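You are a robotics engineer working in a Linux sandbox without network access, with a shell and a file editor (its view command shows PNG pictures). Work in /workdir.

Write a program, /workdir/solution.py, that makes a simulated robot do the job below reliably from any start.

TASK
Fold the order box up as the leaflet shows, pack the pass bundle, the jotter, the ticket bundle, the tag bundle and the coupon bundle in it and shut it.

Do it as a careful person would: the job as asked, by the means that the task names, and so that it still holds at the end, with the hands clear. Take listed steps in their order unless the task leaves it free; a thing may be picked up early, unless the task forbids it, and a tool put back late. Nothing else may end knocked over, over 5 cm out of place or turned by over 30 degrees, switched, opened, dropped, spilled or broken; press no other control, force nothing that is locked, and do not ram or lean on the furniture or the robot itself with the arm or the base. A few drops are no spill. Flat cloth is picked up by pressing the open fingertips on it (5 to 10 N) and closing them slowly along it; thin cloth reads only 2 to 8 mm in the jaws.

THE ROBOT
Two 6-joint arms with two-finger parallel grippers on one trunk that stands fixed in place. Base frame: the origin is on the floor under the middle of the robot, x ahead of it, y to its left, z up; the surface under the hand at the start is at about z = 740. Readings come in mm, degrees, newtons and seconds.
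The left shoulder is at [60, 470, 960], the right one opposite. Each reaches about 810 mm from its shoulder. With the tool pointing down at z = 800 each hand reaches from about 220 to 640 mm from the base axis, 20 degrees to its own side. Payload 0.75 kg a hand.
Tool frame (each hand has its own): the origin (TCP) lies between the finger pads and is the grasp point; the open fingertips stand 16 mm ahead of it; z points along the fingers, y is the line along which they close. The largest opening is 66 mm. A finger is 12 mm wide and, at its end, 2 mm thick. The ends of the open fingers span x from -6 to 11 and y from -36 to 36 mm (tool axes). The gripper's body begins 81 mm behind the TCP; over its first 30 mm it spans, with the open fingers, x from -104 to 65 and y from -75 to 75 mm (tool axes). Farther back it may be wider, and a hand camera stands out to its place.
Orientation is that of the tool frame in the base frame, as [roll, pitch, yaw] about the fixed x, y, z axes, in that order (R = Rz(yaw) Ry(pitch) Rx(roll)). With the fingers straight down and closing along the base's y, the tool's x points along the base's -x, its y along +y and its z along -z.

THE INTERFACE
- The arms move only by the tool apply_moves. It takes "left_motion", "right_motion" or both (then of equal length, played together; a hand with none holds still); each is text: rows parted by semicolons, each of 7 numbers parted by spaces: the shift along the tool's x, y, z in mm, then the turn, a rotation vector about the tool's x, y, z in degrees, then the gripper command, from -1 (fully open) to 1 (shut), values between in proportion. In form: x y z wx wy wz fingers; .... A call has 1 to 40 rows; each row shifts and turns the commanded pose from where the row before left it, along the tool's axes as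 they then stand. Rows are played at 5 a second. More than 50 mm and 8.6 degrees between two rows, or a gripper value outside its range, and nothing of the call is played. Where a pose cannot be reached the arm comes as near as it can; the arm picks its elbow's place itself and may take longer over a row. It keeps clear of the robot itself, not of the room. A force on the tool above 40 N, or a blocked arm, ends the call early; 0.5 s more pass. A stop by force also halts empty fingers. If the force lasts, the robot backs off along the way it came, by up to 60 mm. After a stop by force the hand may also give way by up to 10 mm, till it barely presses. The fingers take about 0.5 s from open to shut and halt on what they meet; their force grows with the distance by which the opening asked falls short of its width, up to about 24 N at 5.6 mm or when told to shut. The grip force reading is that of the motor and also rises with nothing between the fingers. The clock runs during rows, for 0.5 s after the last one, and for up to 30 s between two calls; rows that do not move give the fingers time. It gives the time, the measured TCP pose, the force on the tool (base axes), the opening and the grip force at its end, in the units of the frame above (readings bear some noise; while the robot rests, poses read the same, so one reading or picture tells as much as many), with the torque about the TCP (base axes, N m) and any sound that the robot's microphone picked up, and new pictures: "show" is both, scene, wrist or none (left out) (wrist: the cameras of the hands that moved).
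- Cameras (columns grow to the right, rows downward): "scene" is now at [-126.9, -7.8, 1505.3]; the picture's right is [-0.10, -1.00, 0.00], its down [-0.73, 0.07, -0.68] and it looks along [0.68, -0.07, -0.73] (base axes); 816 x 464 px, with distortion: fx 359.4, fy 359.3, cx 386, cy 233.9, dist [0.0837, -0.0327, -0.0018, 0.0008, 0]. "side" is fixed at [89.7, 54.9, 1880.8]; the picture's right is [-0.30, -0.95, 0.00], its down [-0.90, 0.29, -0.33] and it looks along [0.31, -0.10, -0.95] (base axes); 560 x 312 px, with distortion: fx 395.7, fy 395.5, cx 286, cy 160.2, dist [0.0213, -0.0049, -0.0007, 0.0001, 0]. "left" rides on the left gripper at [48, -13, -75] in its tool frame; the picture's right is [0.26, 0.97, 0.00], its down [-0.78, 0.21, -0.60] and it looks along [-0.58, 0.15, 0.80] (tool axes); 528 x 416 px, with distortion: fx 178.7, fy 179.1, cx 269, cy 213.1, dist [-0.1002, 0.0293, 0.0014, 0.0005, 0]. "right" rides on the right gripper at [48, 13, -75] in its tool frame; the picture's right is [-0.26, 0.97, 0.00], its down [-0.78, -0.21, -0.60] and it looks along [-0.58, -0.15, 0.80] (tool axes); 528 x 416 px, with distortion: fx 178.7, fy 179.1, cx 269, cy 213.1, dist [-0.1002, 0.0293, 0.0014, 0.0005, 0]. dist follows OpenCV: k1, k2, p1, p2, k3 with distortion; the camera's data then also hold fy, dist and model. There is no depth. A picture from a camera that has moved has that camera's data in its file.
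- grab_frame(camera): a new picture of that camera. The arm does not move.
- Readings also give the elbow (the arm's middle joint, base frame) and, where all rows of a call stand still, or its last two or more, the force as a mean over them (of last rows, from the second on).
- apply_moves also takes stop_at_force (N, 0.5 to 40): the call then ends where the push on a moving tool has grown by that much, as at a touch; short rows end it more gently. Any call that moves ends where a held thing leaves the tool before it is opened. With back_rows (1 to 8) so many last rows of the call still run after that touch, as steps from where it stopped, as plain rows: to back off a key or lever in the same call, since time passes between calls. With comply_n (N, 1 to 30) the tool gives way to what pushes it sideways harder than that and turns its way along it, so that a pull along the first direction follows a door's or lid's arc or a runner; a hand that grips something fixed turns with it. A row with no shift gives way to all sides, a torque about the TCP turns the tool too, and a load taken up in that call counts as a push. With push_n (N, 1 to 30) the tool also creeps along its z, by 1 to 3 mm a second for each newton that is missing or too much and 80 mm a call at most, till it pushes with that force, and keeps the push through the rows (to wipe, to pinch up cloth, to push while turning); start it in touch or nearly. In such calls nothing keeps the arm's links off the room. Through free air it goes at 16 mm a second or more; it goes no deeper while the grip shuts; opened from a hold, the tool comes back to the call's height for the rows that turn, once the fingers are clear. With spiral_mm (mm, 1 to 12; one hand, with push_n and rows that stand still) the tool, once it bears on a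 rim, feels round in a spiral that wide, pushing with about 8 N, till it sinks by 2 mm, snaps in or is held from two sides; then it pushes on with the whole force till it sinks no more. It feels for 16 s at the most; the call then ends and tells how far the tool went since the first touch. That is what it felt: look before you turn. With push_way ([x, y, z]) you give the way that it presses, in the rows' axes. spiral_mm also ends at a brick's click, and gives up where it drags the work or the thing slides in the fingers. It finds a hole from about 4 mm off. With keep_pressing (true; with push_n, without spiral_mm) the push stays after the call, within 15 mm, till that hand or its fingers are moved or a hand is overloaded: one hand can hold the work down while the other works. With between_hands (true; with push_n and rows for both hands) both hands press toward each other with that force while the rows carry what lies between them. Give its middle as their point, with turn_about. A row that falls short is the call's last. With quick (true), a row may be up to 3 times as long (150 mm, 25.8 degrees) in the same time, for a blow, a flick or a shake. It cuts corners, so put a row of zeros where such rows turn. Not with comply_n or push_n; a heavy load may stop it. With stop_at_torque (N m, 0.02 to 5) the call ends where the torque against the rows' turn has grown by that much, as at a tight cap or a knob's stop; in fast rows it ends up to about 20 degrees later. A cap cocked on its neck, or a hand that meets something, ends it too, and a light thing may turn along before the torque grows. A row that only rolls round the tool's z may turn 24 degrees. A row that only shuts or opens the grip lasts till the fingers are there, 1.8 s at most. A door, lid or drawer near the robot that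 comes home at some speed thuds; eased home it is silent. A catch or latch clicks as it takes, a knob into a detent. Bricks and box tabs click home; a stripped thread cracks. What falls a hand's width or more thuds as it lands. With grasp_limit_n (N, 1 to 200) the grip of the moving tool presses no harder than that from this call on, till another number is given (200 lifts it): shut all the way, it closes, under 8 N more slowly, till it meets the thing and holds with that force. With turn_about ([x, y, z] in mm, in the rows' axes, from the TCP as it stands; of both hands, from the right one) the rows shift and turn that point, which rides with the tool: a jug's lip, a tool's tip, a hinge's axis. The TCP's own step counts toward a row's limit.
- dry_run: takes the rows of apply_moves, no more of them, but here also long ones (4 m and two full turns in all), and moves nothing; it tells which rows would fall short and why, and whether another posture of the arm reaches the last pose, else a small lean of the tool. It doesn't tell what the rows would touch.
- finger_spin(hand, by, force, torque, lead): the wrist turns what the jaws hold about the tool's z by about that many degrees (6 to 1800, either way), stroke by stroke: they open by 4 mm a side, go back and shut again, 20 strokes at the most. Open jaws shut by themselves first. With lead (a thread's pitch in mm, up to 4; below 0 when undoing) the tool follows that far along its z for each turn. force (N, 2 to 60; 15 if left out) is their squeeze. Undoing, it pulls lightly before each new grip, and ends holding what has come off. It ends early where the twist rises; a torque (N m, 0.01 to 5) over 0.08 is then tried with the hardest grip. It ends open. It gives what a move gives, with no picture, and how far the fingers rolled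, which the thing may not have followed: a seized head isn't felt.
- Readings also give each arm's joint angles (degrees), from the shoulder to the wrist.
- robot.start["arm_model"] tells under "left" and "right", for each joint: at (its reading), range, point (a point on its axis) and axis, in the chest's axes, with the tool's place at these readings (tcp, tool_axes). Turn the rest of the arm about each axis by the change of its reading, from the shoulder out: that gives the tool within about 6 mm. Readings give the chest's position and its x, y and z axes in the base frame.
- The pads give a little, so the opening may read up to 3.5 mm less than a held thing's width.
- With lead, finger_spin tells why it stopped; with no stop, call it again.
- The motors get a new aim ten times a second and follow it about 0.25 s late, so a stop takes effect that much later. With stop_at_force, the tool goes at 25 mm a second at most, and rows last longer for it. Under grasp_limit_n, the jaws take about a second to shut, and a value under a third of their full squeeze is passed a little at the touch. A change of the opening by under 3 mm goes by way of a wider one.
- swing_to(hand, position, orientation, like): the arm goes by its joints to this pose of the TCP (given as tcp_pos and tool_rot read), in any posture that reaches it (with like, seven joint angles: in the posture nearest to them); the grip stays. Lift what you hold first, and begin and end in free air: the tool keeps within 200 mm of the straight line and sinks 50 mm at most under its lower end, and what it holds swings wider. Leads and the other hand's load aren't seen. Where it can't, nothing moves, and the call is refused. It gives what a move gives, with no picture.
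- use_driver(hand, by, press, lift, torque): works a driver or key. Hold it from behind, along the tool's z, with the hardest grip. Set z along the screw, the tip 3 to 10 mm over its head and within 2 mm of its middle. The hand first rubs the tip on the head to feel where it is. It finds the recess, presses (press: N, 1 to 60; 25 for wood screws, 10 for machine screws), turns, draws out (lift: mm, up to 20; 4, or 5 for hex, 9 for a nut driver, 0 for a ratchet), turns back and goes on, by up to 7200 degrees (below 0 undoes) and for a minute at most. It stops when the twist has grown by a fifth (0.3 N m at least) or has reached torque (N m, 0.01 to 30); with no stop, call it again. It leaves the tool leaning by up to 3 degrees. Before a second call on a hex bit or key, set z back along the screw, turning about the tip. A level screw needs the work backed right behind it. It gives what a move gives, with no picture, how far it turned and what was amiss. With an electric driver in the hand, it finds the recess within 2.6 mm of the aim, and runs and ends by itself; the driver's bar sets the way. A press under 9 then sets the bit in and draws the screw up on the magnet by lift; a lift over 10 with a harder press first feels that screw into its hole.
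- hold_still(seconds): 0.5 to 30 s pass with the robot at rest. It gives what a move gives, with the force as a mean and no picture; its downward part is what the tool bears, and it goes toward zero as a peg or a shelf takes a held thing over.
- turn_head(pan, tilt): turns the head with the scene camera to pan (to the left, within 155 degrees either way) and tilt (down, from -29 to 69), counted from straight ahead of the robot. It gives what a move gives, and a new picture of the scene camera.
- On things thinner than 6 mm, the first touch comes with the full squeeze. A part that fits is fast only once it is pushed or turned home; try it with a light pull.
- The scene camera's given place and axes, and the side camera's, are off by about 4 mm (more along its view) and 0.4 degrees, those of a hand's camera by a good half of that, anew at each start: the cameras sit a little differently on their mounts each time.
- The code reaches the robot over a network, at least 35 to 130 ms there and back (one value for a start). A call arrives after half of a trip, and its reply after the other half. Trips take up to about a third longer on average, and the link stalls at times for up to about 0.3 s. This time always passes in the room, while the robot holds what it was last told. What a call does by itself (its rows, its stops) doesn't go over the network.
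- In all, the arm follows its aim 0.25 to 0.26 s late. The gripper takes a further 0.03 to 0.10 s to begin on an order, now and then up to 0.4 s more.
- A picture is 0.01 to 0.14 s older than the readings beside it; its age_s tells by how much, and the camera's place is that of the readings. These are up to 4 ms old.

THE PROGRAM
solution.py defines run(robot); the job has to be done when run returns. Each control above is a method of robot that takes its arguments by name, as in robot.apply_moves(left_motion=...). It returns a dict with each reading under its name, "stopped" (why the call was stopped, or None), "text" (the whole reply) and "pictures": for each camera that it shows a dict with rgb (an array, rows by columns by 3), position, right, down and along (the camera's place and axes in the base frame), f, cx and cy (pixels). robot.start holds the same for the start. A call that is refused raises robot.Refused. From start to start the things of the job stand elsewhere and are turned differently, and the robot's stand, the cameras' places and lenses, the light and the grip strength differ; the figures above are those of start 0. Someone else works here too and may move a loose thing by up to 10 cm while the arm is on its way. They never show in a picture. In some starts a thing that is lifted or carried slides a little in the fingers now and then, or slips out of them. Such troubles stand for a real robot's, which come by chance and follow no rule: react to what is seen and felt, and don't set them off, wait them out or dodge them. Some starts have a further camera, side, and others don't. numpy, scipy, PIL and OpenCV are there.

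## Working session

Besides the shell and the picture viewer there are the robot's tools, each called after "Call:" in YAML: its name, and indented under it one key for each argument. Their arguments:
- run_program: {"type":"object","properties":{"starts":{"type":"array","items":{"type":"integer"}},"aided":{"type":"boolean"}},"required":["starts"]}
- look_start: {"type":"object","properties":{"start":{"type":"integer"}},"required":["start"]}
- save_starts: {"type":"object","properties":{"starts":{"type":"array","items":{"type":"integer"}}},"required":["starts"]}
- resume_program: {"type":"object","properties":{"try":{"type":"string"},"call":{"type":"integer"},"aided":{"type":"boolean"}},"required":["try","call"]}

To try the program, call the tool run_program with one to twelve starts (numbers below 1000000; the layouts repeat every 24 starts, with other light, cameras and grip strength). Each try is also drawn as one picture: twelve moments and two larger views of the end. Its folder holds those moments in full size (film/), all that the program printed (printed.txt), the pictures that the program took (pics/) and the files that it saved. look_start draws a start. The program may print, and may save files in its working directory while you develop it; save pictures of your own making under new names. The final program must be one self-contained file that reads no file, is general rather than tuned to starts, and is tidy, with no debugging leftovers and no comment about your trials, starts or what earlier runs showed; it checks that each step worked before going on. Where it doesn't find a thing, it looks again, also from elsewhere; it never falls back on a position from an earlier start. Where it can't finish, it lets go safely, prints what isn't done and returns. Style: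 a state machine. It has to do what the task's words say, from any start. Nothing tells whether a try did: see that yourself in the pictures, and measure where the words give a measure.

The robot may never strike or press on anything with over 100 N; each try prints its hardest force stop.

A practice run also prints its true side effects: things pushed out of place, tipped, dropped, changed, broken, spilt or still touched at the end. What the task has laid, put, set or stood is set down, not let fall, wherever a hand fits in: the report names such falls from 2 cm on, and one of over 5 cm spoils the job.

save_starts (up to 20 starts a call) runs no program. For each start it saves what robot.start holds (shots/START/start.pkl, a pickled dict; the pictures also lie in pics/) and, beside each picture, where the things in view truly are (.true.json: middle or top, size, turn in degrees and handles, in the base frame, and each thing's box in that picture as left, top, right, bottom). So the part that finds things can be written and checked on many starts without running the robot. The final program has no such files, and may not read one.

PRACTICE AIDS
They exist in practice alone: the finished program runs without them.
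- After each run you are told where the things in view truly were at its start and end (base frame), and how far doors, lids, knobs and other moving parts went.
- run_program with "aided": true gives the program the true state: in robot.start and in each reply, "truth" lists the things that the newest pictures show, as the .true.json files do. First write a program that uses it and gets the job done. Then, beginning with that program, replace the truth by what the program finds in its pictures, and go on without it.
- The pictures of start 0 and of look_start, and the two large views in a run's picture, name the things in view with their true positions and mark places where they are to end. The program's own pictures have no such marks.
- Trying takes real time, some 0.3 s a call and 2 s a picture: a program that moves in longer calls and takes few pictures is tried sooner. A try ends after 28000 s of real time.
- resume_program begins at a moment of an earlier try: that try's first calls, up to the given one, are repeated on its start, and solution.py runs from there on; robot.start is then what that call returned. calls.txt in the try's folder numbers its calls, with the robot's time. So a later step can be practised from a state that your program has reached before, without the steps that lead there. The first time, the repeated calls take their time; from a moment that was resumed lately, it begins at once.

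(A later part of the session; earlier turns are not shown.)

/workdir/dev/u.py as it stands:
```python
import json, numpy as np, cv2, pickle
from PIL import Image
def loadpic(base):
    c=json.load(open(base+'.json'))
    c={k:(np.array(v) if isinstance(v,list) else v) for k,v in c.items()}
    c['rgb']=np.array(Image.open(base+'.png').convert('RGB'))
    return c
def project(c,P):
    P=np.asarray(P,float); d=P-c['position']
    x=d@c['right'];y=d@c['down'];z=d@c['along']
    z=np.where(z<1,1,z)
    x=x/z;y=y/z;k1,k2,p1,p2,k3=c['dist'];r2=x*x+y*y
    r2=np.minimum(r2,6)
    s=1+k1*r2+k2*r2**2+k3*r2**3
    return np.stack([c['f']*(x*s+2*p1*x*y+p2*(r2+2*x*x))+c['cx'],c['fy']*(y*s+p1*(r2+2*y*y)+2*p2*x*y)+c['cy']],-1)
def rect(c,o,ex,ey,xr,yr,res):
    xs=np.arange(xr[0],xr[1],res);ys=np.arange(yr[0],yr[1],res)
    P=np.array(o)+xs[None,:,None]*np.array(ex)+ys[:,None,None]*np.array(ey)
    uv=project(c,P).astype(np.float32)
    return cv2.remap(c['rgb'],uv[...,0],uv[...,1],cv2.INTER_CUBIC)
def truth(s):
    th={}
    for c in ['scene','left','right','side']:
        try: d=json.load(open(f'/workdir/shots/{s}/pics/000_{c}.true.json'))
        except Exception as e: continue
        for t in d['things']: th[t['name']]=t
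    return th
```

View /workdir/pics/a.png

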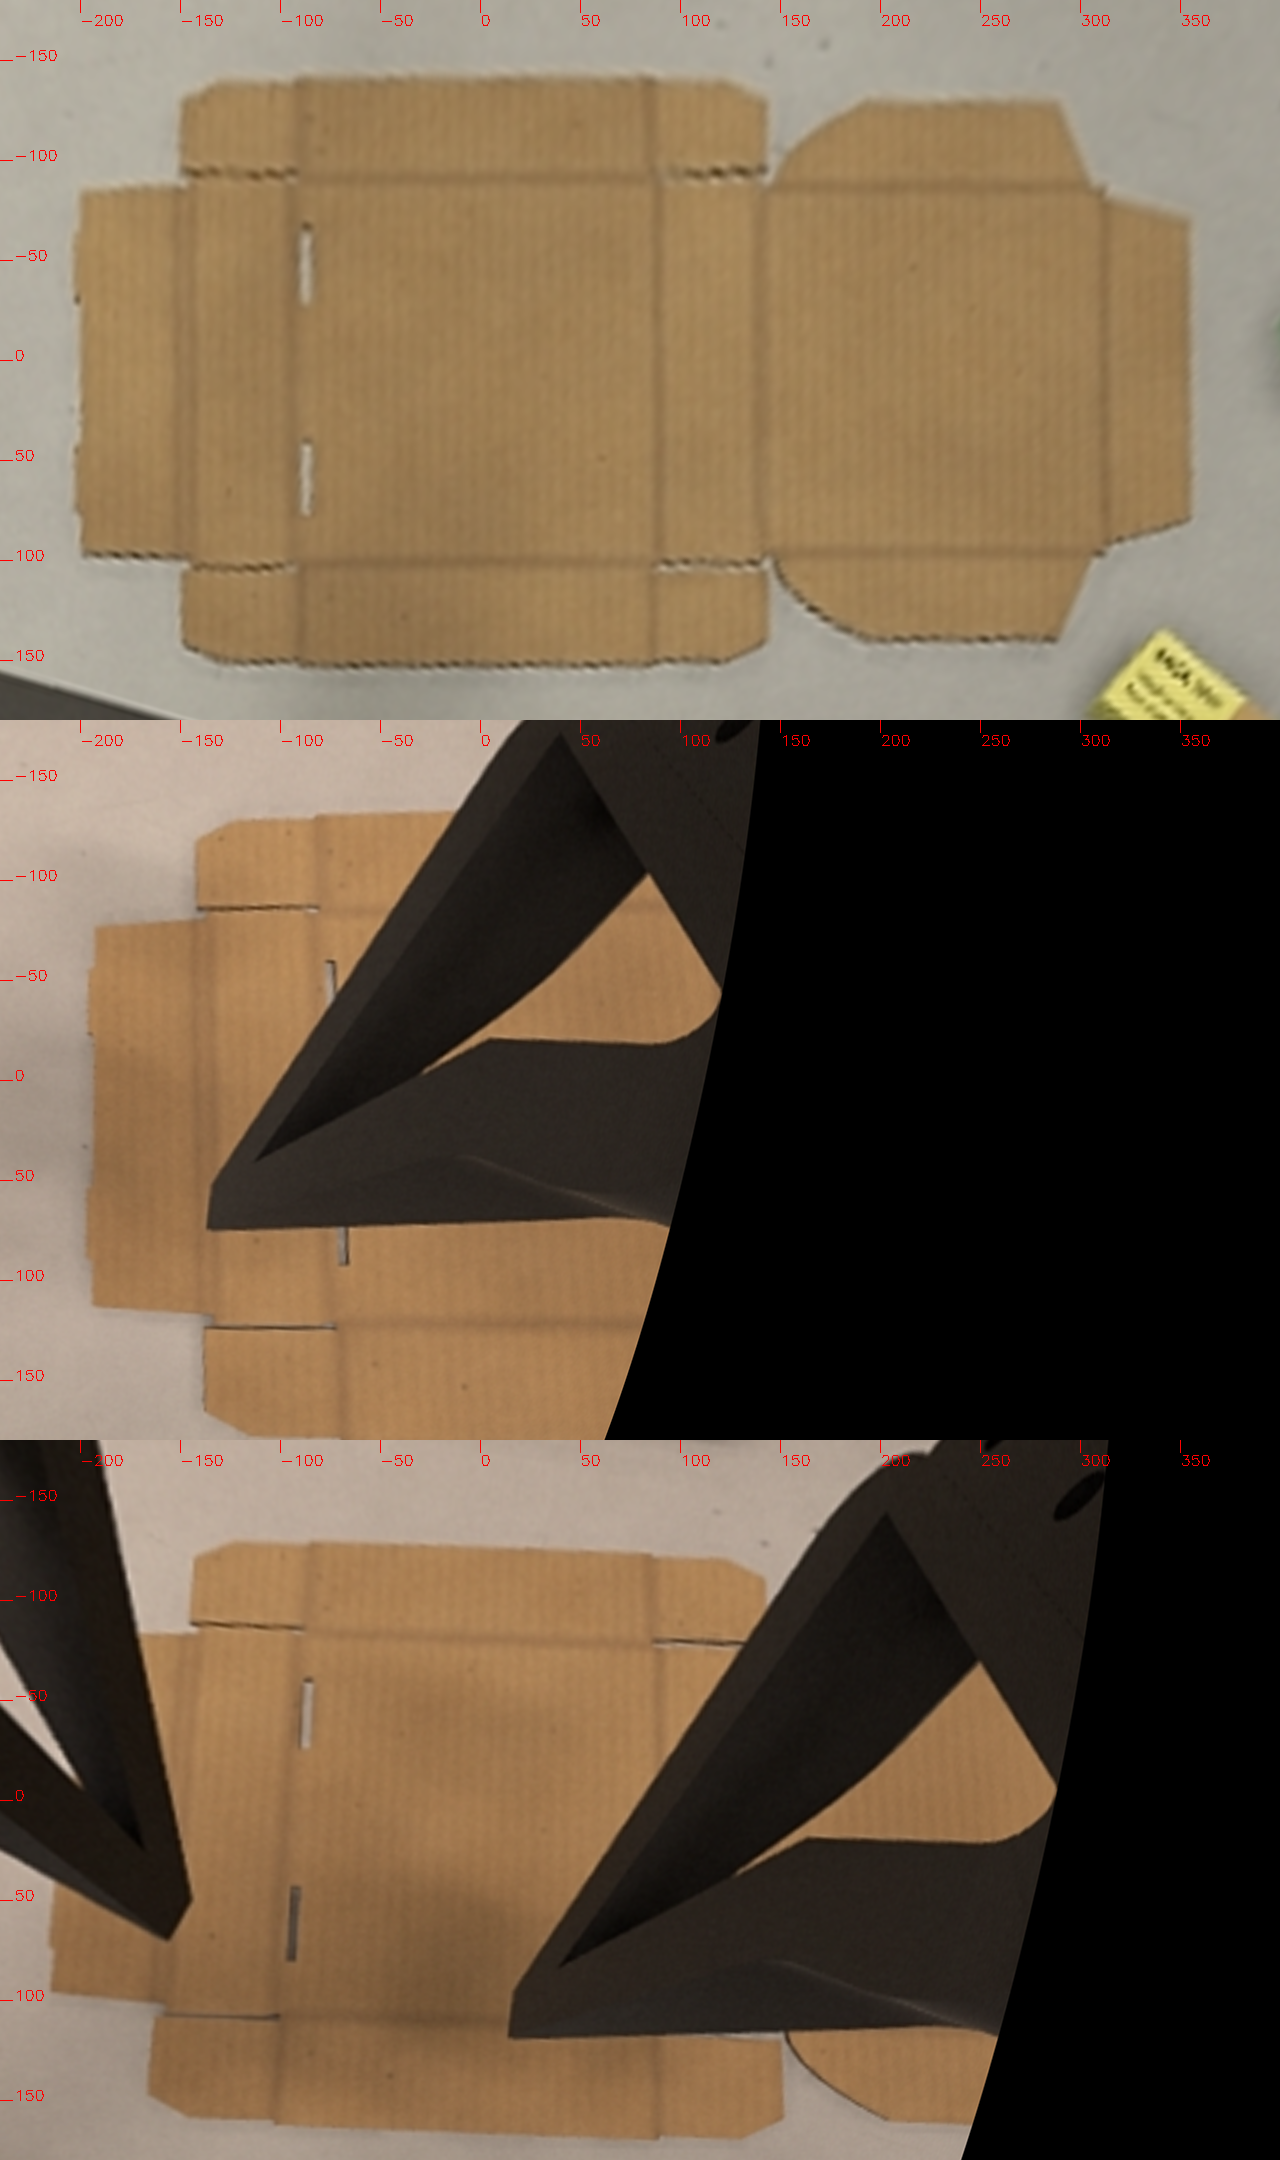

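View /workdir/pics/b.png

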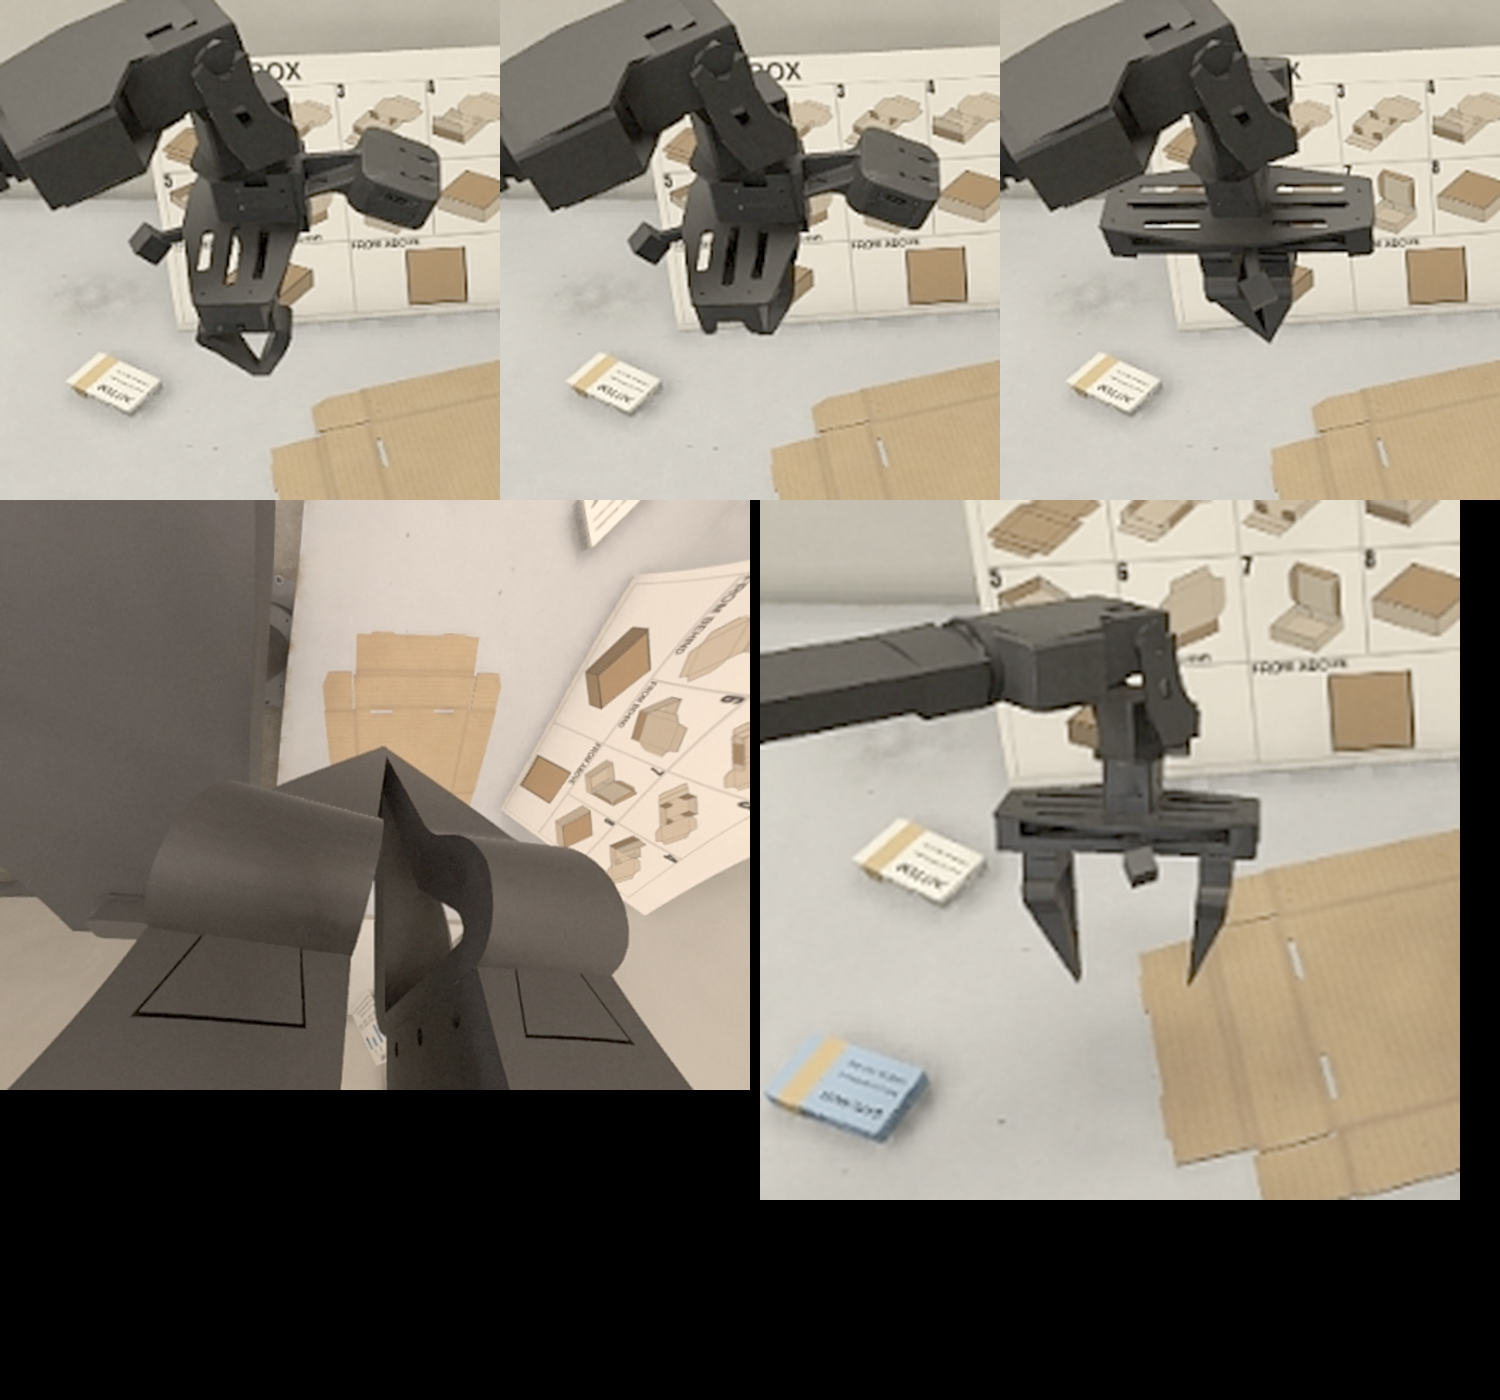

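```bash
cd /workdir; python3 - <<'E'
import sys; sys.path.insert(0,'/workdir/dev')
from u import *
P='/workdir/runs/004_start0/pics/'
c=loadpic(P+'004_scene')
ims=[]
for z in (740,833):
    im=rect(c,[0,0,z],[0,-1,0],[-1,0,0],(-750,750),(-950,100),1.5).copy()
    for x in range(0,1000,100):
        r=int((950-x)/1.5); cv2.line(im,(0,r),(1000,r),(255,0,0)); cv2.putText(im,str(x),(0,r),0,0.5,(255,0,0))
    for y in range(-700,800,100):
        r=int((750-y)/1.5); cv2.line(im,(r,0),(r,10),(255,0,0)); cv2.putText(im,str(y),(r,20),0,0.4,(255,0,0))
    ims.append(im)
Image.fromarray(np.vstack(ims)).save('/workdir/pics/a.png')
E
cat > dev/base.py <<'E'
import numpy as np, pickle, cv2, time
from scipy.spatial.transform import Rotation as Rot
HANDS=('left','right')
def rpy(a): return Rot.from_euler('xyz',a,degrees=True).as_matrix()
def rot(axis,deg):
    axis=np.array(axis,float); return Rot.from_rotvec(axis/np.linalg.norm(axis)*np.radians(deg)).as_matrix()
def rx(a): return rot([1,0,0],a)
def ry(a): return rot([0,1,0],a)
def rz(a): return rot([0,0,1],a)
def V(*a): return np.array(a,float)
DOWN=np.diag([-1.,1,-1])
np.set_printoptions(precision=1,suppress=True,linewidth=200)
def gcmd(gap): return float(np.clip(1-gap/33,-1,1))
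class Rig:
    def __init__(s,robot):
        s.r=robot; s.last=robot.start
        s.cmd={h:[np.array(s.last[h+'_tcp_pos']),rpy(s.last[h+'_tool_rot'])] for h in HANDS}
        s.g={h:gcmd(s.last[h+'_finger_gap']) for h in HANDS}
        s.n=0
    def meas(s,h): return np.array(s.last[h+'_tcp_pos']),rpy(s.last[h+'_tool_rot'])
    def play(s,paths,**kw):
        "paths: hand -> list of (p,R,g) one per row"
        n=max(len(v) for v in paths.values())
        for k in range(0,n,40):
            args={}
            for h,path in paths.items():
                rows=[]; p0,R0=s.cmd[h]
                for i in range(k,min(n,k+40)):
                    p,R,g=path[min(i,len(path)-1)]
                    rows.append(' '.join('%.3f'%v for v in [*(R0.T@(p-p0)),*np.degrees(Rot.from_matrix(R0.T@R).as_rotvec()),g]))
                    p0,R0=p,R
                s.cmd[h]=[p0,R0]; s.g[h]=g
                args[h+'_motion']=';'.join(rows)
            kk=dict(kw)
            if k+40<n: kk.pop('show',None)
            s.last=r=s.r.apply_moves(**args,**kk); s.n+=1
            extra=[l for l in r['text'].split('\n') if not l.startswith(('t:','left_','right_','chest','head','left joints','right joints'))]
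            for h in paths:
                p,R=s.meas(h)
                print(s.n,'t%.1f'%r['t'],h[0],'cmd',s.cmd[h][0],'err',p-s.cmd[h][0],np.degrees(Rot.from_matrix(R@s.cmd[h][1].T).as_rotvec()),'F',r[h+'_wrist_force'],'gap',r[h+'_finger_gap'],r['stopped'] or '',extra or '')
            if r['stopped']:
                for h in paths: s.cmd[h]=list(s.meas(h))
                break
        return r
    def path(s,h,way,v=30,w=8):
        p0,R0=s.cmd[h]; g0=s.g[h]; out=[]
        for q in way:
            p=np.array(q[0],float);R=q[1];g=q[2] if len(q)>2 else g0
            rv=Rot.from_matrix(R0.T@R).as_rotvec()
            n=int(np.ceil(max(np.linalg.norm(p-p0)/v,np.degrees(np.linalg.norm(rv))/w,1)))
            for i in range(1,n+1): out.append((p0+(p-p0)*i/n,R0@Rot.from_rotvec(rv*i/n).as_matrix(),g0+(g-g0)*i/n))
            p0,R0,g0=p,R,g
        return out
    def go(s,v=30,w=8,**kw):
        paths={h:s.path(h,kw.pop(h),v,w) for h in HANDS if h in kw}
        return s.play(paths,**kw)
    def truth(s,cams=('scene',)):
        th={}
        for c in cams:
            r=s.r.grab_frame(camera=c); s.n+=1
            t=r['truth']
            for x in (t['things'] if isinstance(t,dict) else t): th[x['name']]=x
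        b=th.get('order box')
        print('   TRUTH',s.n,b and (b['centre'],(b['yaw']+360)%360-180,b['tilt']),{n[10:]:x['now'] for n,x in th.items() if 'now' in x and abs(x['now'])>0.5})
        return th
def boxframe(th):
    b=th['order box']; c=V(b['centre'][0],b['centre'][1],740); R=rz(b['yaw']+180)
    return c,R
def things(r):
    t=r['truth']; return {x['name']:x for x in (t['things'] if isinstance(t,dict) else t)}
def tip(p,R,gap=0,side=0):
    "TCP so that the finger tip (pad side) lies at p"
    return np.array(p,float)-R@V(2.5,side*gap/2,16)
E
cat > dev/e1.py <<'E'
def run(robot):
    g=Rig(robot); print(robot.start['truth'])
    c,B=boxframe(things(robot.start))
    W=lambda *p:c+B@V(*p)
    Rr=B@rx(30)@DOWN@rz(-90)
    print('R tool',Rr)
    g.go(right=[(tip(W(0,-70,120),Rr),Rr,1),(tip(W(0,-70,20),Rr),Rr,1)],left=[(V(330,300,950),DOWN,-1)])
    for z in (15,10,6,3,0,-3,-6,-9,-12,-15,-20):
        g.go(right=[(tip(W(0,-70,z),Rr),Rr,1)]*2)
    g.go(right=[(tip(W(0,-70,-12),Rr),Rr,1)]*2,show='both')
    # near side: closing along X, rolled so the tip leads
    Rl=B@ry(-35)@rx(-20)@DOWN@rz(90)
    print('L tool',Rl)
    sd=1 if Rl[0,1]<0 else -1
    T=lambda *p:(tip(W(*p),Rl,66,sd),Rl,-1)
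    g.go(left=[T(-165,40,120),T(-165,40,20)],show='both')
    for z in (12,8,4,0,-4,-8):
        g.go(left=[T(-165,40,z)]*2)
    for x in (-155,-148,-140,-132,-124):
        g.go(left=[T(x,40,-4)]*2,v=3,show='both'); print({n[10:]:x['now'] for n,x in things(g.last).items() if 'now' in x and abs(x['now'])>0.5})
    g.truth()
E
cat dev/base.py dev/e1.py > solution.py
```

```text
(no output)
```

View /workdir/pics/a.png

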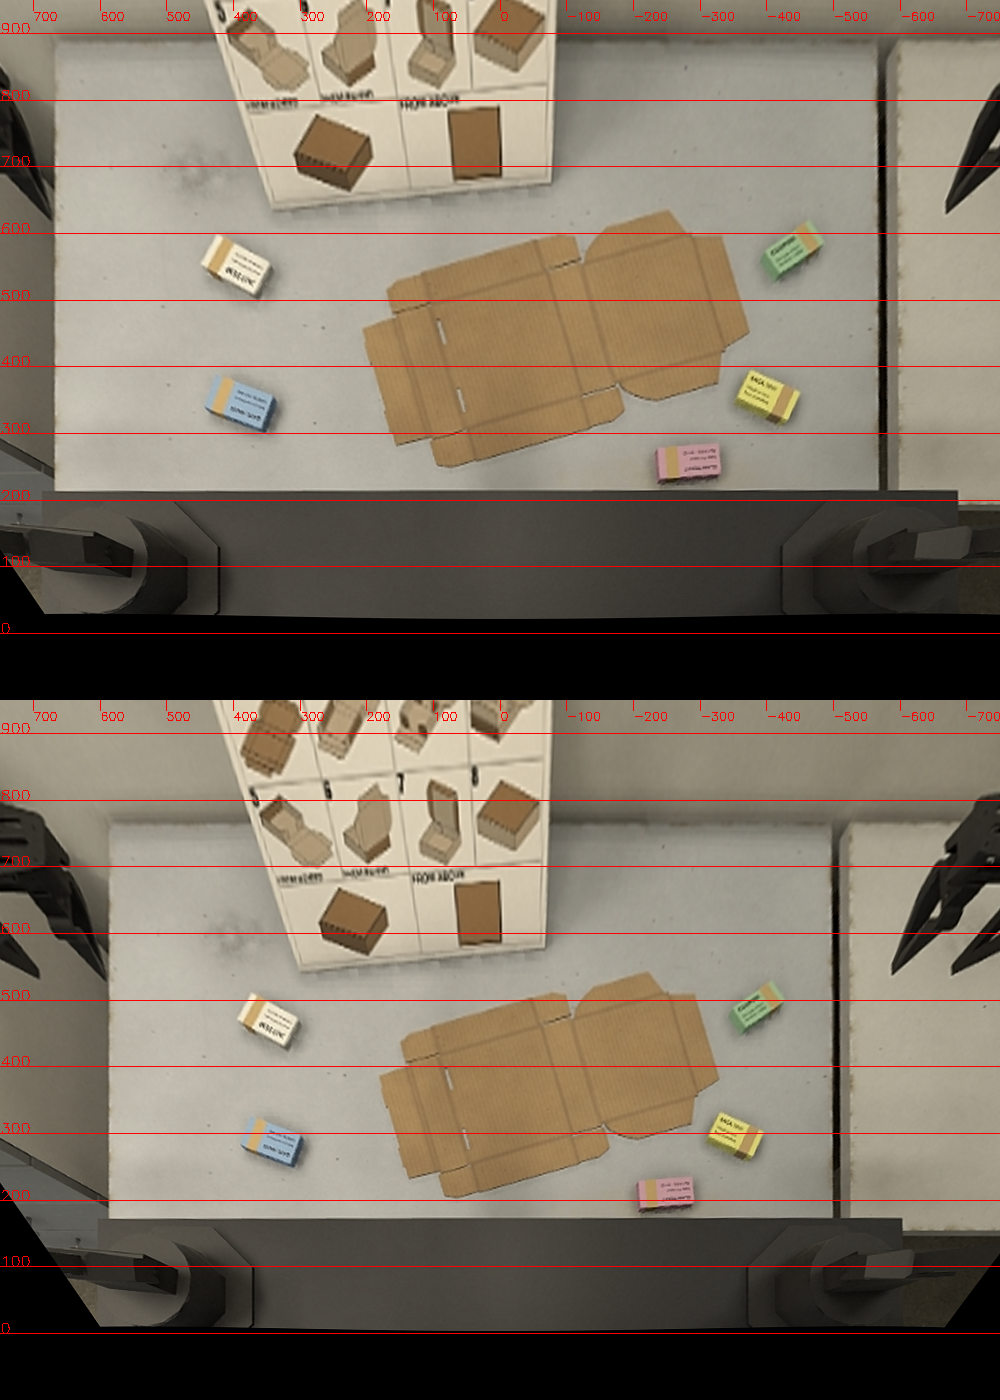

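Call:
run_program:
  starts: [15]
  aided: true

```text
start 15: the program ran to its end; ended at 34 s after 26 calls; force stops 0; side effects: order box is still touched; picture: runs/005_start15/film.png
truly, at the start (base frame, mm): order box middle [465.0, 72.0, 741.0], turned -175.0 degrees; pass bundle middle [376.0, 459.0, 748.0], turned 115.0 degrees; order box inside top [465.0, 70.0, 743.0], turned -175.0 degrees; jotter middle [514.0, 382.0, 748.0], turned -151.0 degrees; ticket bundle middle [559.0, -406.0, 748.0], turned -77.0 degrees; tag bundle middle [312.0, -467.0, 748.0], turned 70.0 degrees; coupon bundle middle [345.0, -328.0, 748.0], turned 119.0 degrees; order box right front ear middle [332.0, 178.0, 741.0], turned to -0.0 degrees (shut 90.0, open 0.0); order box right side middle [343.0, 61.0, 741.0], turned to 0.0 degrees (shut 90.0, open 0.0); order box right lid wing middle [375.0, -170.0, 741.0], turned to 0.0 degrees (shut 90.0, open 0.0); order box front wall middle [454.0, 189.0, 741.0], turned to -0.0 degrees (shut 90.0, open 0.0); order box wall top middle [451.0, 218.0, 741.0], turned to -0.0 degrees (shut 90.0, open 0.0); order box right back ear middle [354.0, -56.0, 741.0], turned to 0.0 degrees (shut 90.0, open 0.0); order box inner wall middle [448.0, 246.0, 741.0], turned to -0.0 degrees (shut 90.0, open 0.0); order box lid middle [486.0, -156.0, 741.0], turned to 0.0 degrees (shut 90.0, open 0.0); order box back wall middle [476.0, -45.0, 741.0], turned to -0.0 degrees (shut 90.0, open 0.0)
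truly, at the end (base frame, mm): order box middle [471.0, 79.0, 741.0], turned -175.0 degrees; pass bundle middle [376.0, 459.0, 748.0], turned 115.0 degrees; order box inside top [471.0, 78.0, 743.0], turned -175.0 degrees; jotter middle [514.0, 382.0, 748.0], turned -151.0 degrees; ticket bundle middle [559.0, -406.0, 748.0], turned -77.0 degrees; tag bundle middle [312.0, -467.0, 748.0], turned 70.0 degrees; coupon bundle middle [345.0, -328.0, 748.0], turned 119.0 degrees; order box right side middle [349.0, 68.0, 742.0], turned to 0.1 degrees (shut 90.0, open 0.0); order box back wall middle [482.0, -37.0, 742.0], turned to 0.1 degrees (shut 90.0, open 0.0); order box right front ear middle [339.0, 185.0, 742.0], turned to -0.0 degrees (shut 90.0, open 0.0); order box left back ear middle [603.0, -26.0, 742.0], turned to 0.1 degrees (shut 90.0, open 0.0); order box right back ear middle [360.0, -48.0, 742.0], turned to 0.1 degrees (shut 90.0, open 0.0); order box left side middle [593.0, 91.0, 742.0], turned to 0.1 degrees (shut 90.0, open 0.0); order box lid middle [492.0, -149.0, 742.0], turned to -0.1 degrees (shut 90.0, open 0.0); order box front wall middle [460.0, 196.0, 742.0], turned to 0.2 degrees (shut 90.0, open 0.0); order box wall top middle [458.0, 225.0, 742.0], turned to -0.0 degrees (shut 90.0, open 0.0)
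truly, parts that move: order box right front ear turns from 90 (shut) to 0 (open) degrees: -0 at the start, -0 to -0 on the way, -0 at the end; order box right side turns from 90 (shut) to 0 (open) degrees: 0 at the start, 0 to 0.1 on the way, 0.1 at the end; order box right lid wing turns from 90 (shut) to 0 (open) degrees: 0 at the start, 0 to 0 on the way, 0 at the end; order box front wall turns from 90 (shut) to 0 (open) degrees: -0 at the start, -0 to 0.2 on the way, 0.2 at the end; order box wall top turns from 90 (shut) to 0 (open) degrees: -0 at the start, -0 to -0 on the way, -0 at the end; order box right back ear turns from 90 (shut) to 0 (open) degrees: 0 at the start, 0 to 0.1 on the way, 0.1 at the end; order box inner wall turns from 90 (shut) to 0 (open) degrees: -0 at the start, -0 to -0 on the way, -0 at the end; order box lid turns from 90 (shut) to 0 (open) degrees: 0 at the start, -0.2 to 0 on the way, -0.1 at the end
3 t6.0 r cmd [471.6  -3.5 765.1] err [0.1 1.8 4.5] [ 0.  -0.1  0.1] F [-0.9, -0.4, 2.2] gap 0.0  
4 t7.1 r cmd [471.6  -3.5 761.1] err [-1.1  0.9  3. ] [-0.2  0.2  0.2] F [-2.7, -3.0, 2.0] gap 0.0  
5 t8.2 r cmd [471.6  -3.5 758.1] err [-1.   1.   2.8] [-0.2  0.2  0.2] F [-3.1, -3.5, 3.5] gap 0.0  
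6 t9.2 r cmd [471.6  -3.5 755.1] err [-0.8  1.2  5.5] [-0.1  0.3  0.1] F [-6.6, -6.3, 5.8] gap 0.0  
7 t10.2 r cmd [471.6  -3.5 752.1] err [0.2 2.2 8.5] [0.2 0.2 0.1] F [-7.2, -5.7, 7.8] gap 0.0  
8 t11.2 r cmd [471.6  -3.5 749.1] err [ 0.8  3.2 11.3] [0.4 0.  0. ] F [-6.1, -7.0, 10.4] gap 0.0  
9 t12.2 r cmd [471.6  -3.5 746.1] err [ 1.6  3.7 14.5] [ 0.7 -0.  -0.1] F [-7.2, -7.3, 13.2] gap 0.0  
10 t13.3 r cmd [471.6  -3.5 743.1] err [ 3.2  5.6 17.1] [ 1.  -0.3 -0.1] F [-3.5, -4.6, 12.7] gap 0.0  
11 t14.3 r cmd [471.6  -3.5 740.1] err [ 4.   6.3 20.1] [ 1.2 -0.3 -0.3] F [-7.0, -7.8, 16.6] gap 0.0  
12 t15.3 r cmd [471.6  -3.5 735.1] err [ 5.1  7.6 24.8] [ 1.6 -0.5 -0.3] F [-7.9, -10.3, 20.8] gap 0.0  
13 t16.3 r cmd [471.6  -3.5 743.1] err [ 5.2  7.7 16.9] [ 1.6 -0.5 -0.4] F [0.7, -0.3, 14.3] gap 0.0  
L tool [[ 0.1  0.8  0.6]
 [ 1.   0.1 -0.3]
 [-0.3  0.6 -0.8]]
14 t20.4 l cmd [314.7 102.1 791.9] err [ 1.7 -3.   7.6] [-0.8 -0.5  0.1] F [0.2, -1.8, 1.1] gap 65.9  
15 t21.4 l cmd [314.7 102.1 783.9] err [ 1.2 -2.6  5.8] [-0.6 -0.4 -0.3] F [0.1, -0.5, 2.6] gap 65.9  
16 t22.5 l cmd [314.7 102.1 779.9] err [ 1.  -2.1  5.8] [-0.5 -0.3 -0.3] F [-1.1, 1.5, 1.7] gap 65.9  
17 t23.5 l cmd [314.7 102.1 775.9] err [ 1.3 -1.2  4.9] [-0.4 -0.3 -0.3] F [-2.0, 1.3, 1.8] gap 65.9  
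18 t24.6 l cmd [314.7 102.1 771.9] err [ 0.8 -1.1  4.3] [-0.5 -0.1 -0.3] F [-1.1, 1.5, 2.0] gap 65.9  
19 t25.6 l cmd [314.7 102.1 767.9] err [ 0.7 -2.   7.7] [-0.2 -0.5 -1. ] F [-5.7, 8.3, 14.1] gap 65.4  
20 t26.6 l cmd [314.7 102.1 763.9] err [ 0.7 -3.2 11.7] [-0.2 -1.1 -1.5] F [-10.5, 15.5, 23.4] gap 64.8  
21 t28.2 l cmd [324.7 103.  767.9] err [-8.1 -5.3  7.8] [-0.  -0.7 -2.1] F [-5.8, 6.7, 6.3] gap 65.4  
{}
22 t29.6 l cmd [331.7 103.6 767.9] err [-11.3  -8.6   8. ] [-0.4 -0.4 -2.2] F [-10.9, 10.2, 15.6] gap 65.7  
{}
23 t31.1 l cmd [339.6 104.3 767.9] err [-14.7 -12.    8.1] [-0.7 -0.2 -2.5] F [-13.2, 9.0, 16.9] gap 65.9  
{}
24 t32.5 l cmd [347.6 105.  767.9] err [-17.1 -14.3   8.2] [-0.8 -0.1 -2.6] F [-13.5, 6.8, 16.6] gap 65.9  
{}
25 t34.0 l cmd [355.6 105.7 767.9] err [-18.7 -16.1   8.1] [-0.9  0.  -2.8] F [-14.1, 6.3, 16.4] gap 65.9  
{}
   TRUTH 26 ([471.0, 79.0, 741.0], 5.0, 0) {}
```

```bash
cd /workdir; cat > dev/m.py <<'E'
#!/usr/bin/env python3
"""m.py RUN name1 name2 ... : montage; scene pics are cropped"""
import sys,glob,os
from PIL import Image, ImageDraw
run=sys.argv[1]
d=sorted(glob.glob(f'/workdir/runs/{int(run):03d}_*'))[0] if run.isdigit() else run
crop=(230,130,610,400); ims=[]; cols=3; S=(528,416)
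for n in sys.argv[2:]:
    if n.startswith('crop='): crop=tuple(map(int,n[5:].split(','))); continue
    if n.startswith('cols='): cols=int(n[5:]); continue
    if n.startswith('size='): S=tuple(map(int,n[5:].split(','))); continue
    k=n.rstrip('slrd'); 
    for ch in n[len(k):]:
        cam={'s':'scene','l':'left','r':'right','d':'side'}[ch]
        f=f'{d}/pics/{int(k):03d}_{cam}.png'
        if not os.path.exists(f): print('no',f); continue
        im=Image.open(f).convert('RGB')
        if cam=='scene': im=im.crop(crop)
        elif cam in('left','right'): im=im.rotate(180)
        im=im.resize(S,Image.LANCZOS).point(lambda v:int(255*(v/255)**0.8))
        ImageDraw.Draw(im).text((3,3),f'{k} {cam}',fill=(255,0,0)); ims.append(im)
W=Image.new('RGB',(S[0]*min(cols,len(ims)),S[1]*((len(ims)+cols-1)//cols)))
for i,im in enumerate(ims): W.paste(im,(i%cols*S[0],i//cols*S[1]))
W.save('/workdir/pics/m.png')
E
chmod +x dev/m.py; dev/m.py 5 13sr 14l 21sl 22l 23l 25sl; head -5 runs/005*/printed.txt | cut -c1-300
```

```text
no /workdir/runs/005_start15/pics/013_scene.png
no /workdir/runs/005_start15/pics/013_right.png
no /workdir/runs/005_start15/pics/014_left.png
no /workdir/runs/005_start15/pics/021_scene.png
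no /workdir/runs/005_start15/pics/021_left.png
no /workdir/runs/005_start15/pics/022_left.png
no /workdir/runs/005_start15/pics/023_left.png
[{'name': 'order box', 'centre': [465.0, 72.0, 741.0], 'size': [193.0, 183.0, 3.0], 'yaw': -175.0, 'tilt': 0, 'foot_top_z': [740.0, 743.0]}, {'name': 'pass bundle', 'centre': [376.0, 459.0, 748.0], 'size': [89.0, 51.0, 16.0], 'yaw': 115.0, 'tilt': 0, 'foot_top_z': [740.0, 756.0]}, {'name': 'order bo
R tool [[ 0.1 -1.  -0. ]
 [-0.9 -0.1  0.5]
 [-0.5  0.  -0.9]]
1 t4.0 l cmd [330. 300. 950.] err [ 0.5 -0.9 -1.3] [0.  0.6 0. ] F [4.4, -3.9, -0.1] gap 65.9  
```

View /workdir/pics/m.png

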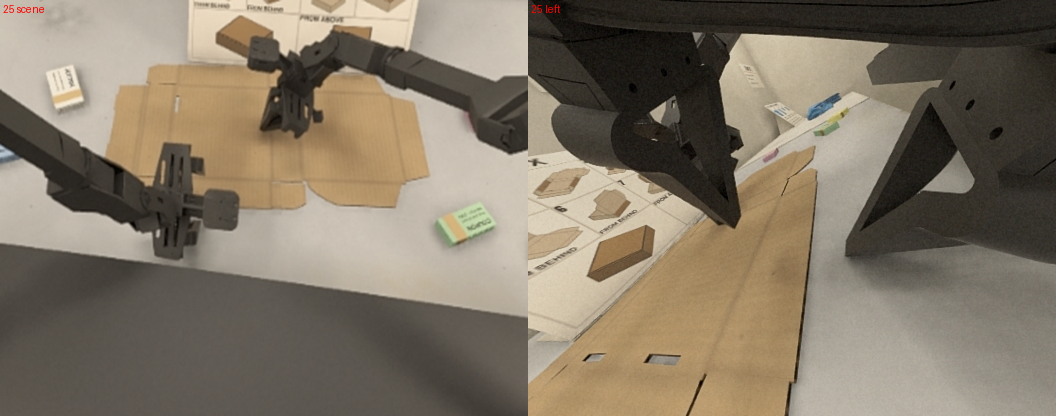

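```bash
cd /workdir; ls runs/005*/pics; cat runs/005*/calls.txt | head -30
```

```text
000_left.json
000_left.png
000_right.json
000_right.png
000_scene.json
000_scene.png
000_side.json
000_side.png
016_right.json
016_right.png
016_scene.json
016_scene.png
017_left.json
017_left.png
017_scene.json
017_scene.png
025_left.json
025_left.png
025_scene.json
025_scene.png
026_left.json
026_left.png
026_scene.json
026_scene.png
027_left.json
027_left.png
027_scene.json
027_scene.png
028_left.json
028_left.png
028_scene.json
028_scene.png
029_left.json
029_left.png
029_scene.json
029_scene.png
030_scene.json
030_scene.png
1 4.0 s apply_moves
2 5.0 s apply_moves
3 6.0 s apply_moves
4 7.1 s apply_moves
5 8.2 s apply_moves
6 9.2 s apply_moves
7 10.2 s apply_moves
8 11.2 s apply_moves
9 12.2 s apply_moves
10 13.3 s apply_moves
11 14.3 s apply_moves
12 15.3 s apply_moves
13 16.3 s apply_moves
14 20.4 s apply_moves
15 21.4 s apply_moves
16 22.5 s apply_moves
17 23.5 s apply_moves
18 24.6 s apply_moves
19 25.6 s apply_moves
20 26.6 s apply_moves
21 28.2 s apply_moves
22 29.6 s apply_moves
23 31.1 s apply_moves
24 32.5 s apply_moves
25 34.0 s apply_moves
26 34.1 s grab_frame
```

```bash
cd /workdir; python3 - <<'E'
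import re
s=open('dev/base.py').read()
s=s.replace("s.last=r=s.r.apply_moves(**args,**kk); s.n+=1","s.last=r=s.r.apply_moves(**args,**kk); s.log(r)")
s=s.replace("r=s.r.grab_frame(camera=c); s.n+=1","r=s.r.grab_frame(camera=c); s.log(r)")
s=s.replace("    def meas(s,h)","""    def log(s,r):
        s.n+=1
        d={k:v for k,v in r.items() if k!='pictures'}; d['cmd']={h:tuple(s.cmd[h]) for h in HANDS}; d['n']=s.n; d['cams']={}
        for c,p in (r.get('pictures') or {}).items():
            cv2.imwrite('c%03d_%s.png'%(s.n,c),p['rgb'][...,::-1]); d['cams'][c]={k:v for k,v in p.items() if k!='rgb'}
        with open('log.pkl','ab') as f: pickle.dump(d,f)
    def meas(s,h)""")
s=s.replace("            if r['stopped']:\n","""            if r.get('pictures') and 'truth' in r: s.ptruth(things(r))
            if r['stopped']:\n""")
s=s.replace("""        b=th.get('order box')
        print(""","""        return s.ptruth(th)
    def ptruth(s,th):
        b=th.get('order box')
        print(""")
open('dev/base.py','w').write(s)
s=open('dev/m.py').read()
s=s.replace("f=f'{d}/pics/{int(k):03d}_{cam}.png'","f=(glob.glob(f'{d}/**/c{int(k):03d}_{cam}.png',recursive=True)+['none'])[0]")
open('dev/m.py','w').write(s)
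E
cat > dev/e1.py <<'E'
def run(robot):
    g=Rig(robot)
    c,B=boxframe(things(robot.start))
    W=lambda *p:c+B@V(*p)
    Rr=B@rx(30)@DOWN@rz(-90)
    g.go(right=[(tip(W(0,-70,120),Rr),Rr,1),(tip(W(0,-70,20),Rr),Rr,1)],left=[(V(330,300,950),DOWN,-1)])
    g.go(right=[(tip(W(0,-70,-8),Rr),Rr,1)]*2,v=8)
    Rl=B@ry(-35)@rx(-10)@DOWN@rz(90)
    T=lambda *p:(tip(W(*p),Rl,66,-1),Rl,-1)
    g.go(left=[T(-160,40,120),T(-160,40,20)])
    g.go(left=[T(-160,40,-1)]*2,v=5)
    for x in (-150,-144,-138,-132):
        g.go(left=[T(x,40,0)]*2,v=3,show='both')
    for x,z in ((-132,4),(-130,8),(-128,14),(-120,20),(-110,25),(-100,30),(-92,32)):
        g.go(left=[T(x,40,z)]*2,v=3,show='both')
    g.go(left=[T(-150,40,32)]*2,v=10,show='both')
    robot.hold_still(seconds=10)
    g.truth()
E
cat dev/base.py dev/e1.py > solution.py
```

```text
(no output)
```

Call:
run_program:
  starts: [15]
  aided: true

```text
start 15: the program ran to its end; ended at 40 s after 18 calls; force stops 0; side effects: order box is still touched; picture: runs/006_start15/film.png
truly, at the start (base frame, mm): order box middle [465.0, 72.0, 741.0], turned -175.0 degrees; pass bundle middle [376.0, 459.0, 748.0], turned 115.0 degrees; order box inside top [465.0, 70.0, 743.0], turned -175.0 degrees; jotter middle [514.0, 382.0, 748.0], turned -151.0 degrees; ticket bundle middle [559.0, -406.0, 748.0], turned -77.0 degrees; tag bundle middle [312.0, -467.0, 748.0], turned 70.0 degrees; coupon bundle middle [345.0, -328.0, 748.0], turned 119.0 degrees; order box right front ear middle [332.0, 178.0, 741.0], turned to -0.0 degrees (shut 90.0, open 0.0); order box right side middle [343.0, 61.0, 741.0], turned to 0.0 degrees (shut 90.0, open 0.0); order box right lid wing middle [375.0, -170.0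, 741.0], turned to 0.0 degrees (shut 90.0, open 0.0); order box front wall middle [454.0, 189.0, 741.0], turned to -0.0 degrees (shut 90.0, open 0.0); order box wall top middle [451.0, 218.0, 741.0], turned to -0.0 degrees (shut 90.0, open 0.0); order box right back ear middle [354.0, -56.0, 741.0], turned to 0.0 degrees (shut 90.0, open 0.0); order box inner wall middle [448.0, 246.0, 741.0], turned to -0.0 degrees (shut 90.0, open 0.0); order box lid middle [486.0, -156.0, 741.0], turned to 0.0 degrees (shut 90.0, open 0.0); order box back wall middle [476.0, -45.0, 741.0], turned to -0.0 degrees (shut 90.0, open 0.0)
truly, at the end (base frame, mm): order box middle [475.0, 76.0, 741.0], turned -177.0 degrees; pass bundle middle [376.0, 459.0, 748.0], turned 115.0 degrees; order box inside top [475.0, 74.0, 743.0], turned -177.0 degrees; jotter middle [514.0, 382.0, 748.0], turned -151.0 degrees; ticket bundle middle [559.0, -406.0, 748.0], turned -77.0 degrees; tag bundle middle [312.0, -467.0, 748.0], turned 70.0 degrees; coupon bundle middle [345.0, -328.0, 748.0], turned 119.0 degrees; order box back wall middle [481.0, -41.0, 741.0], turned to 0.0 degrees (shut 90.0, open 0.0); order box right side middle [353.0, 70.0, 741.0], turned to 0.0 degrees (shut 90.0, open 0.0); order box right front ear middle [347.0, 187.0, 742.0], turned to -0.0 degrees (shut 90.0, open 0.0); order box left back ear middle [603.0, -34.0, 742.0], turned to 0.1 degrees (shut 90.0, open 0.0); order box right back ear middle [359.0, -47.0, 742.0], turned to 0.1 degrees (shut 90.0, open 0.0); order box left side middle [597.0, 82.0, 742.0], turned to 0.1 degrees (shut 90.0, open 0.0); order box lid middle [487.0, -153.0, 741.0], turned to -0.0 degrees (shut 90.0, open 0.0); order box front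 wall middle [469.0, 193.0, 742.0], turned to -0.0 degrees (shut 90.0, open 0.0); order box left lid wing middle [599.0, -150.0, 742.0], turned to 0.0 degrees (shut 90.0, open 0.0)
truly, parts that move: order box right front ear turns from 90 (shut) to 0 (open) degrees: -0 at the start, -0 to -0 on the way, -0 at the end; order box right side turns from 90 (shut) to 0 (open) degrees: 0 at the start, 0 to 0.1 on the way, 0 at the end; order box right lid wing turns from 90 (shut) to 0 (open) degrees: 0 at the start, 0 to 0 on the way, 0 at the end; order box front wall turns from 90 (shut) to 0 (open) degrees: -0 at the start, -0 to -0 on the way, -0 at the end; order box wall top turns from 90 (shut) to 0 (open) degrees: -0 at the start, -0 to -0 on the way, -0 at the end; order box right back ear turns from 90 (shut) to 0 (open) degrees: 0 at the start, 0 to 0.1 on the way, 0.1 at the end; order box inner wall turns from 90 (shut) to 0 (open) degrees: -0 at the start, -0 to -0 on the way, -0 at the end; order box lid turns from 90 (shut) to 0 (open) degrees: 0 at the start, 0 to 0 on the way, -0 at the end
1 t4.0 l cmd [330. 300. 950.] err [ 0.5 -0.9 -1.3] [0.  0.6 0. ] F [4.4, -3.9, -0.1] gap 65.9  
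1 t4.0 r cmd [471.6  -3.5 775.1] err [0.3 2.  5.5] [ 0.  -0.1  0.1] F [0.4, -0.6, 2.4] gap 0.0  
2 t5.6 r cmd [471.6  -3.5 747.1] err [ 2.2  4.3 13.2] [ 0.6 -0.1 -0.1] F [-7.9, -7.9, 11.4] gap 0.0  
3 t9.4 l cmd [319.8  99.8 792.2] err [ 2.6 -2.5  6.7] [-0.6 -0.6  0.2] F [0.0, -1.5, 1.9] gap 65.9  
4 t11.2 l cmd [319.8  99.8 771.2] err [ 2.1 -1.5  5.1] [-0.2 -0.6 -0. ] F [-0.3, 0.6, 2.3] gap 65.9  
5 t12.9 l cmd [329.7 100.6 772.2] err [1.  0.5 3.5] [ 0.1 -0.5 -0.1] F [-1.6, 3.6, 1.7] gap 65.9  
   TRUTH 5 ([468.0, 76.0, 741.0], 5.0, 0) {}
6 t14.3 l cmd [335.7 101.2 772.2] err [-1.2 -0.3  3.7] [ 0.1 -0.4 -0.3] F [-2.9, 4.2, 1.9] gap 65.9  
   TRUTH 6 ([469.0, 76.0, 741.0], 5.0, 0) {}
7 t15.6 l cmd [341.7 101.7 772.2] err [-5.9 -2.3  2.6] [-0.  -0.2 -0.7] F [-4.6, 4.2, 2.4] gap 65.9  
   TRUTH 7 ([469.0, 77.0, 741.0], 5.0, 0) {}
8 t17.0 l cmd [347.7 102.2 772.2] err [-6.9 -3.9  2.5] [-0.  -0.2 -0.8] F [-5.3, 3.8, 3.8] gap 65.9  
   TRUTH 8 ([473.0, 76.0, 741.0], 4.0, 0) {}
9 t18.3 l cmd [347.7 102.2 776.2] err [-6.5 -3.6 -1.6] [ 0.2  0.  -0.9] F [-3.3, 0.4, 1.5] gap 65.9  
   TRUTH 9 ([473.0, 76.0, 741.0], 4.0, 0) {}
10 t19.6 l cmd [349.7 102.4 780.2] err [-8.1 -2.1 -5.7] [ 0.6  0.3 -1. ] F [-3.6, 0.0, -0.4] gap 65.9  
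   TRUTH 10 ([474.0, 76.0, 741.0], 3.0, 0) {}
11 t21.0 l cmd [351.7 102.6 786.2] err [ -9.1  -0.7 -10.4] [ 1.   0.7 -1. ] F [-2.1, 0.3, -3.6] gap 65.9  
   TRUTH 11 ([475.0, 76.0, 741.0], 3.0, 0) {}
12 t22.7 l cmd [359.6 103.3 792.2] err [-2.9  3.9 -8.4] [ 1.1  0.4 -0.3] F [-0.8, 1.1, -2.7] gap 65.9  
   TRUTH 12 ([475.0, 76.0, 741.0], 3.0, 0) {}
13 t24.4 l cmd [369.6 104.1 797.2] err [-2.2  4.8 -8.8] [ 1.4  0.4 -0.1] F [-0.7, 0.1, -3.2] gap 65.9  
   TRUTH 13 ([475.0, 76.0, 741.0], 3.0, 0) {}
14 t26.0 l cmd [379.5 105.  802.2] err [-2.6  5.  -9.4] [ 1.5  0.4 -0.1] F [-0.1, -0.1, -3.0] gap 65.9  
   TRUTH 14 ([475.0, 76.0, 741.0], 3.0, 0) {}
15 t27.5 l cmd [387.5 105.7 804.2] err [-1.9  4.5 -7.5] [ 1.3  0.4 -0.1] F [-0.7, 1.5, -2.6] gap 65.9  
   TRUTH 15 ([475.0, 76.0, 741.0], 3.0, 0) {}
16 t29.6 l cmd [329.7 100.6 804.2] err [ 1.5 -0.6 -4.3] [ 0.4  0.1 -0.1] F [2.8, -5.3, -2.9] gap 65.9  
   TRUTH 16 ([475.0, 76.0, 741.0], 3.0, 0) {}
   TRUTH 17 ([475.0, 76.0, 741.0], 3.0, 0) {}
```

```bash
cd /workdir; ls runs/006*/ | head -20; dev/m.py 6 5l 6l 8l 10l 11l 12l
```

```text
c005_left.png
c005_scene.png
c006_left.png
c006_scene.png
c007_left.png
c007_scene.png
c008_left.png
c008_scene.png
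c009_left.png
c009_scene.png
c010_left.png
c010_scene.png
c011_left.png
c011_scene.png
c012_left.png
c012_scene.png
c013_left.png
c013_scene.png
c014_left.png
c014_scene.png
```

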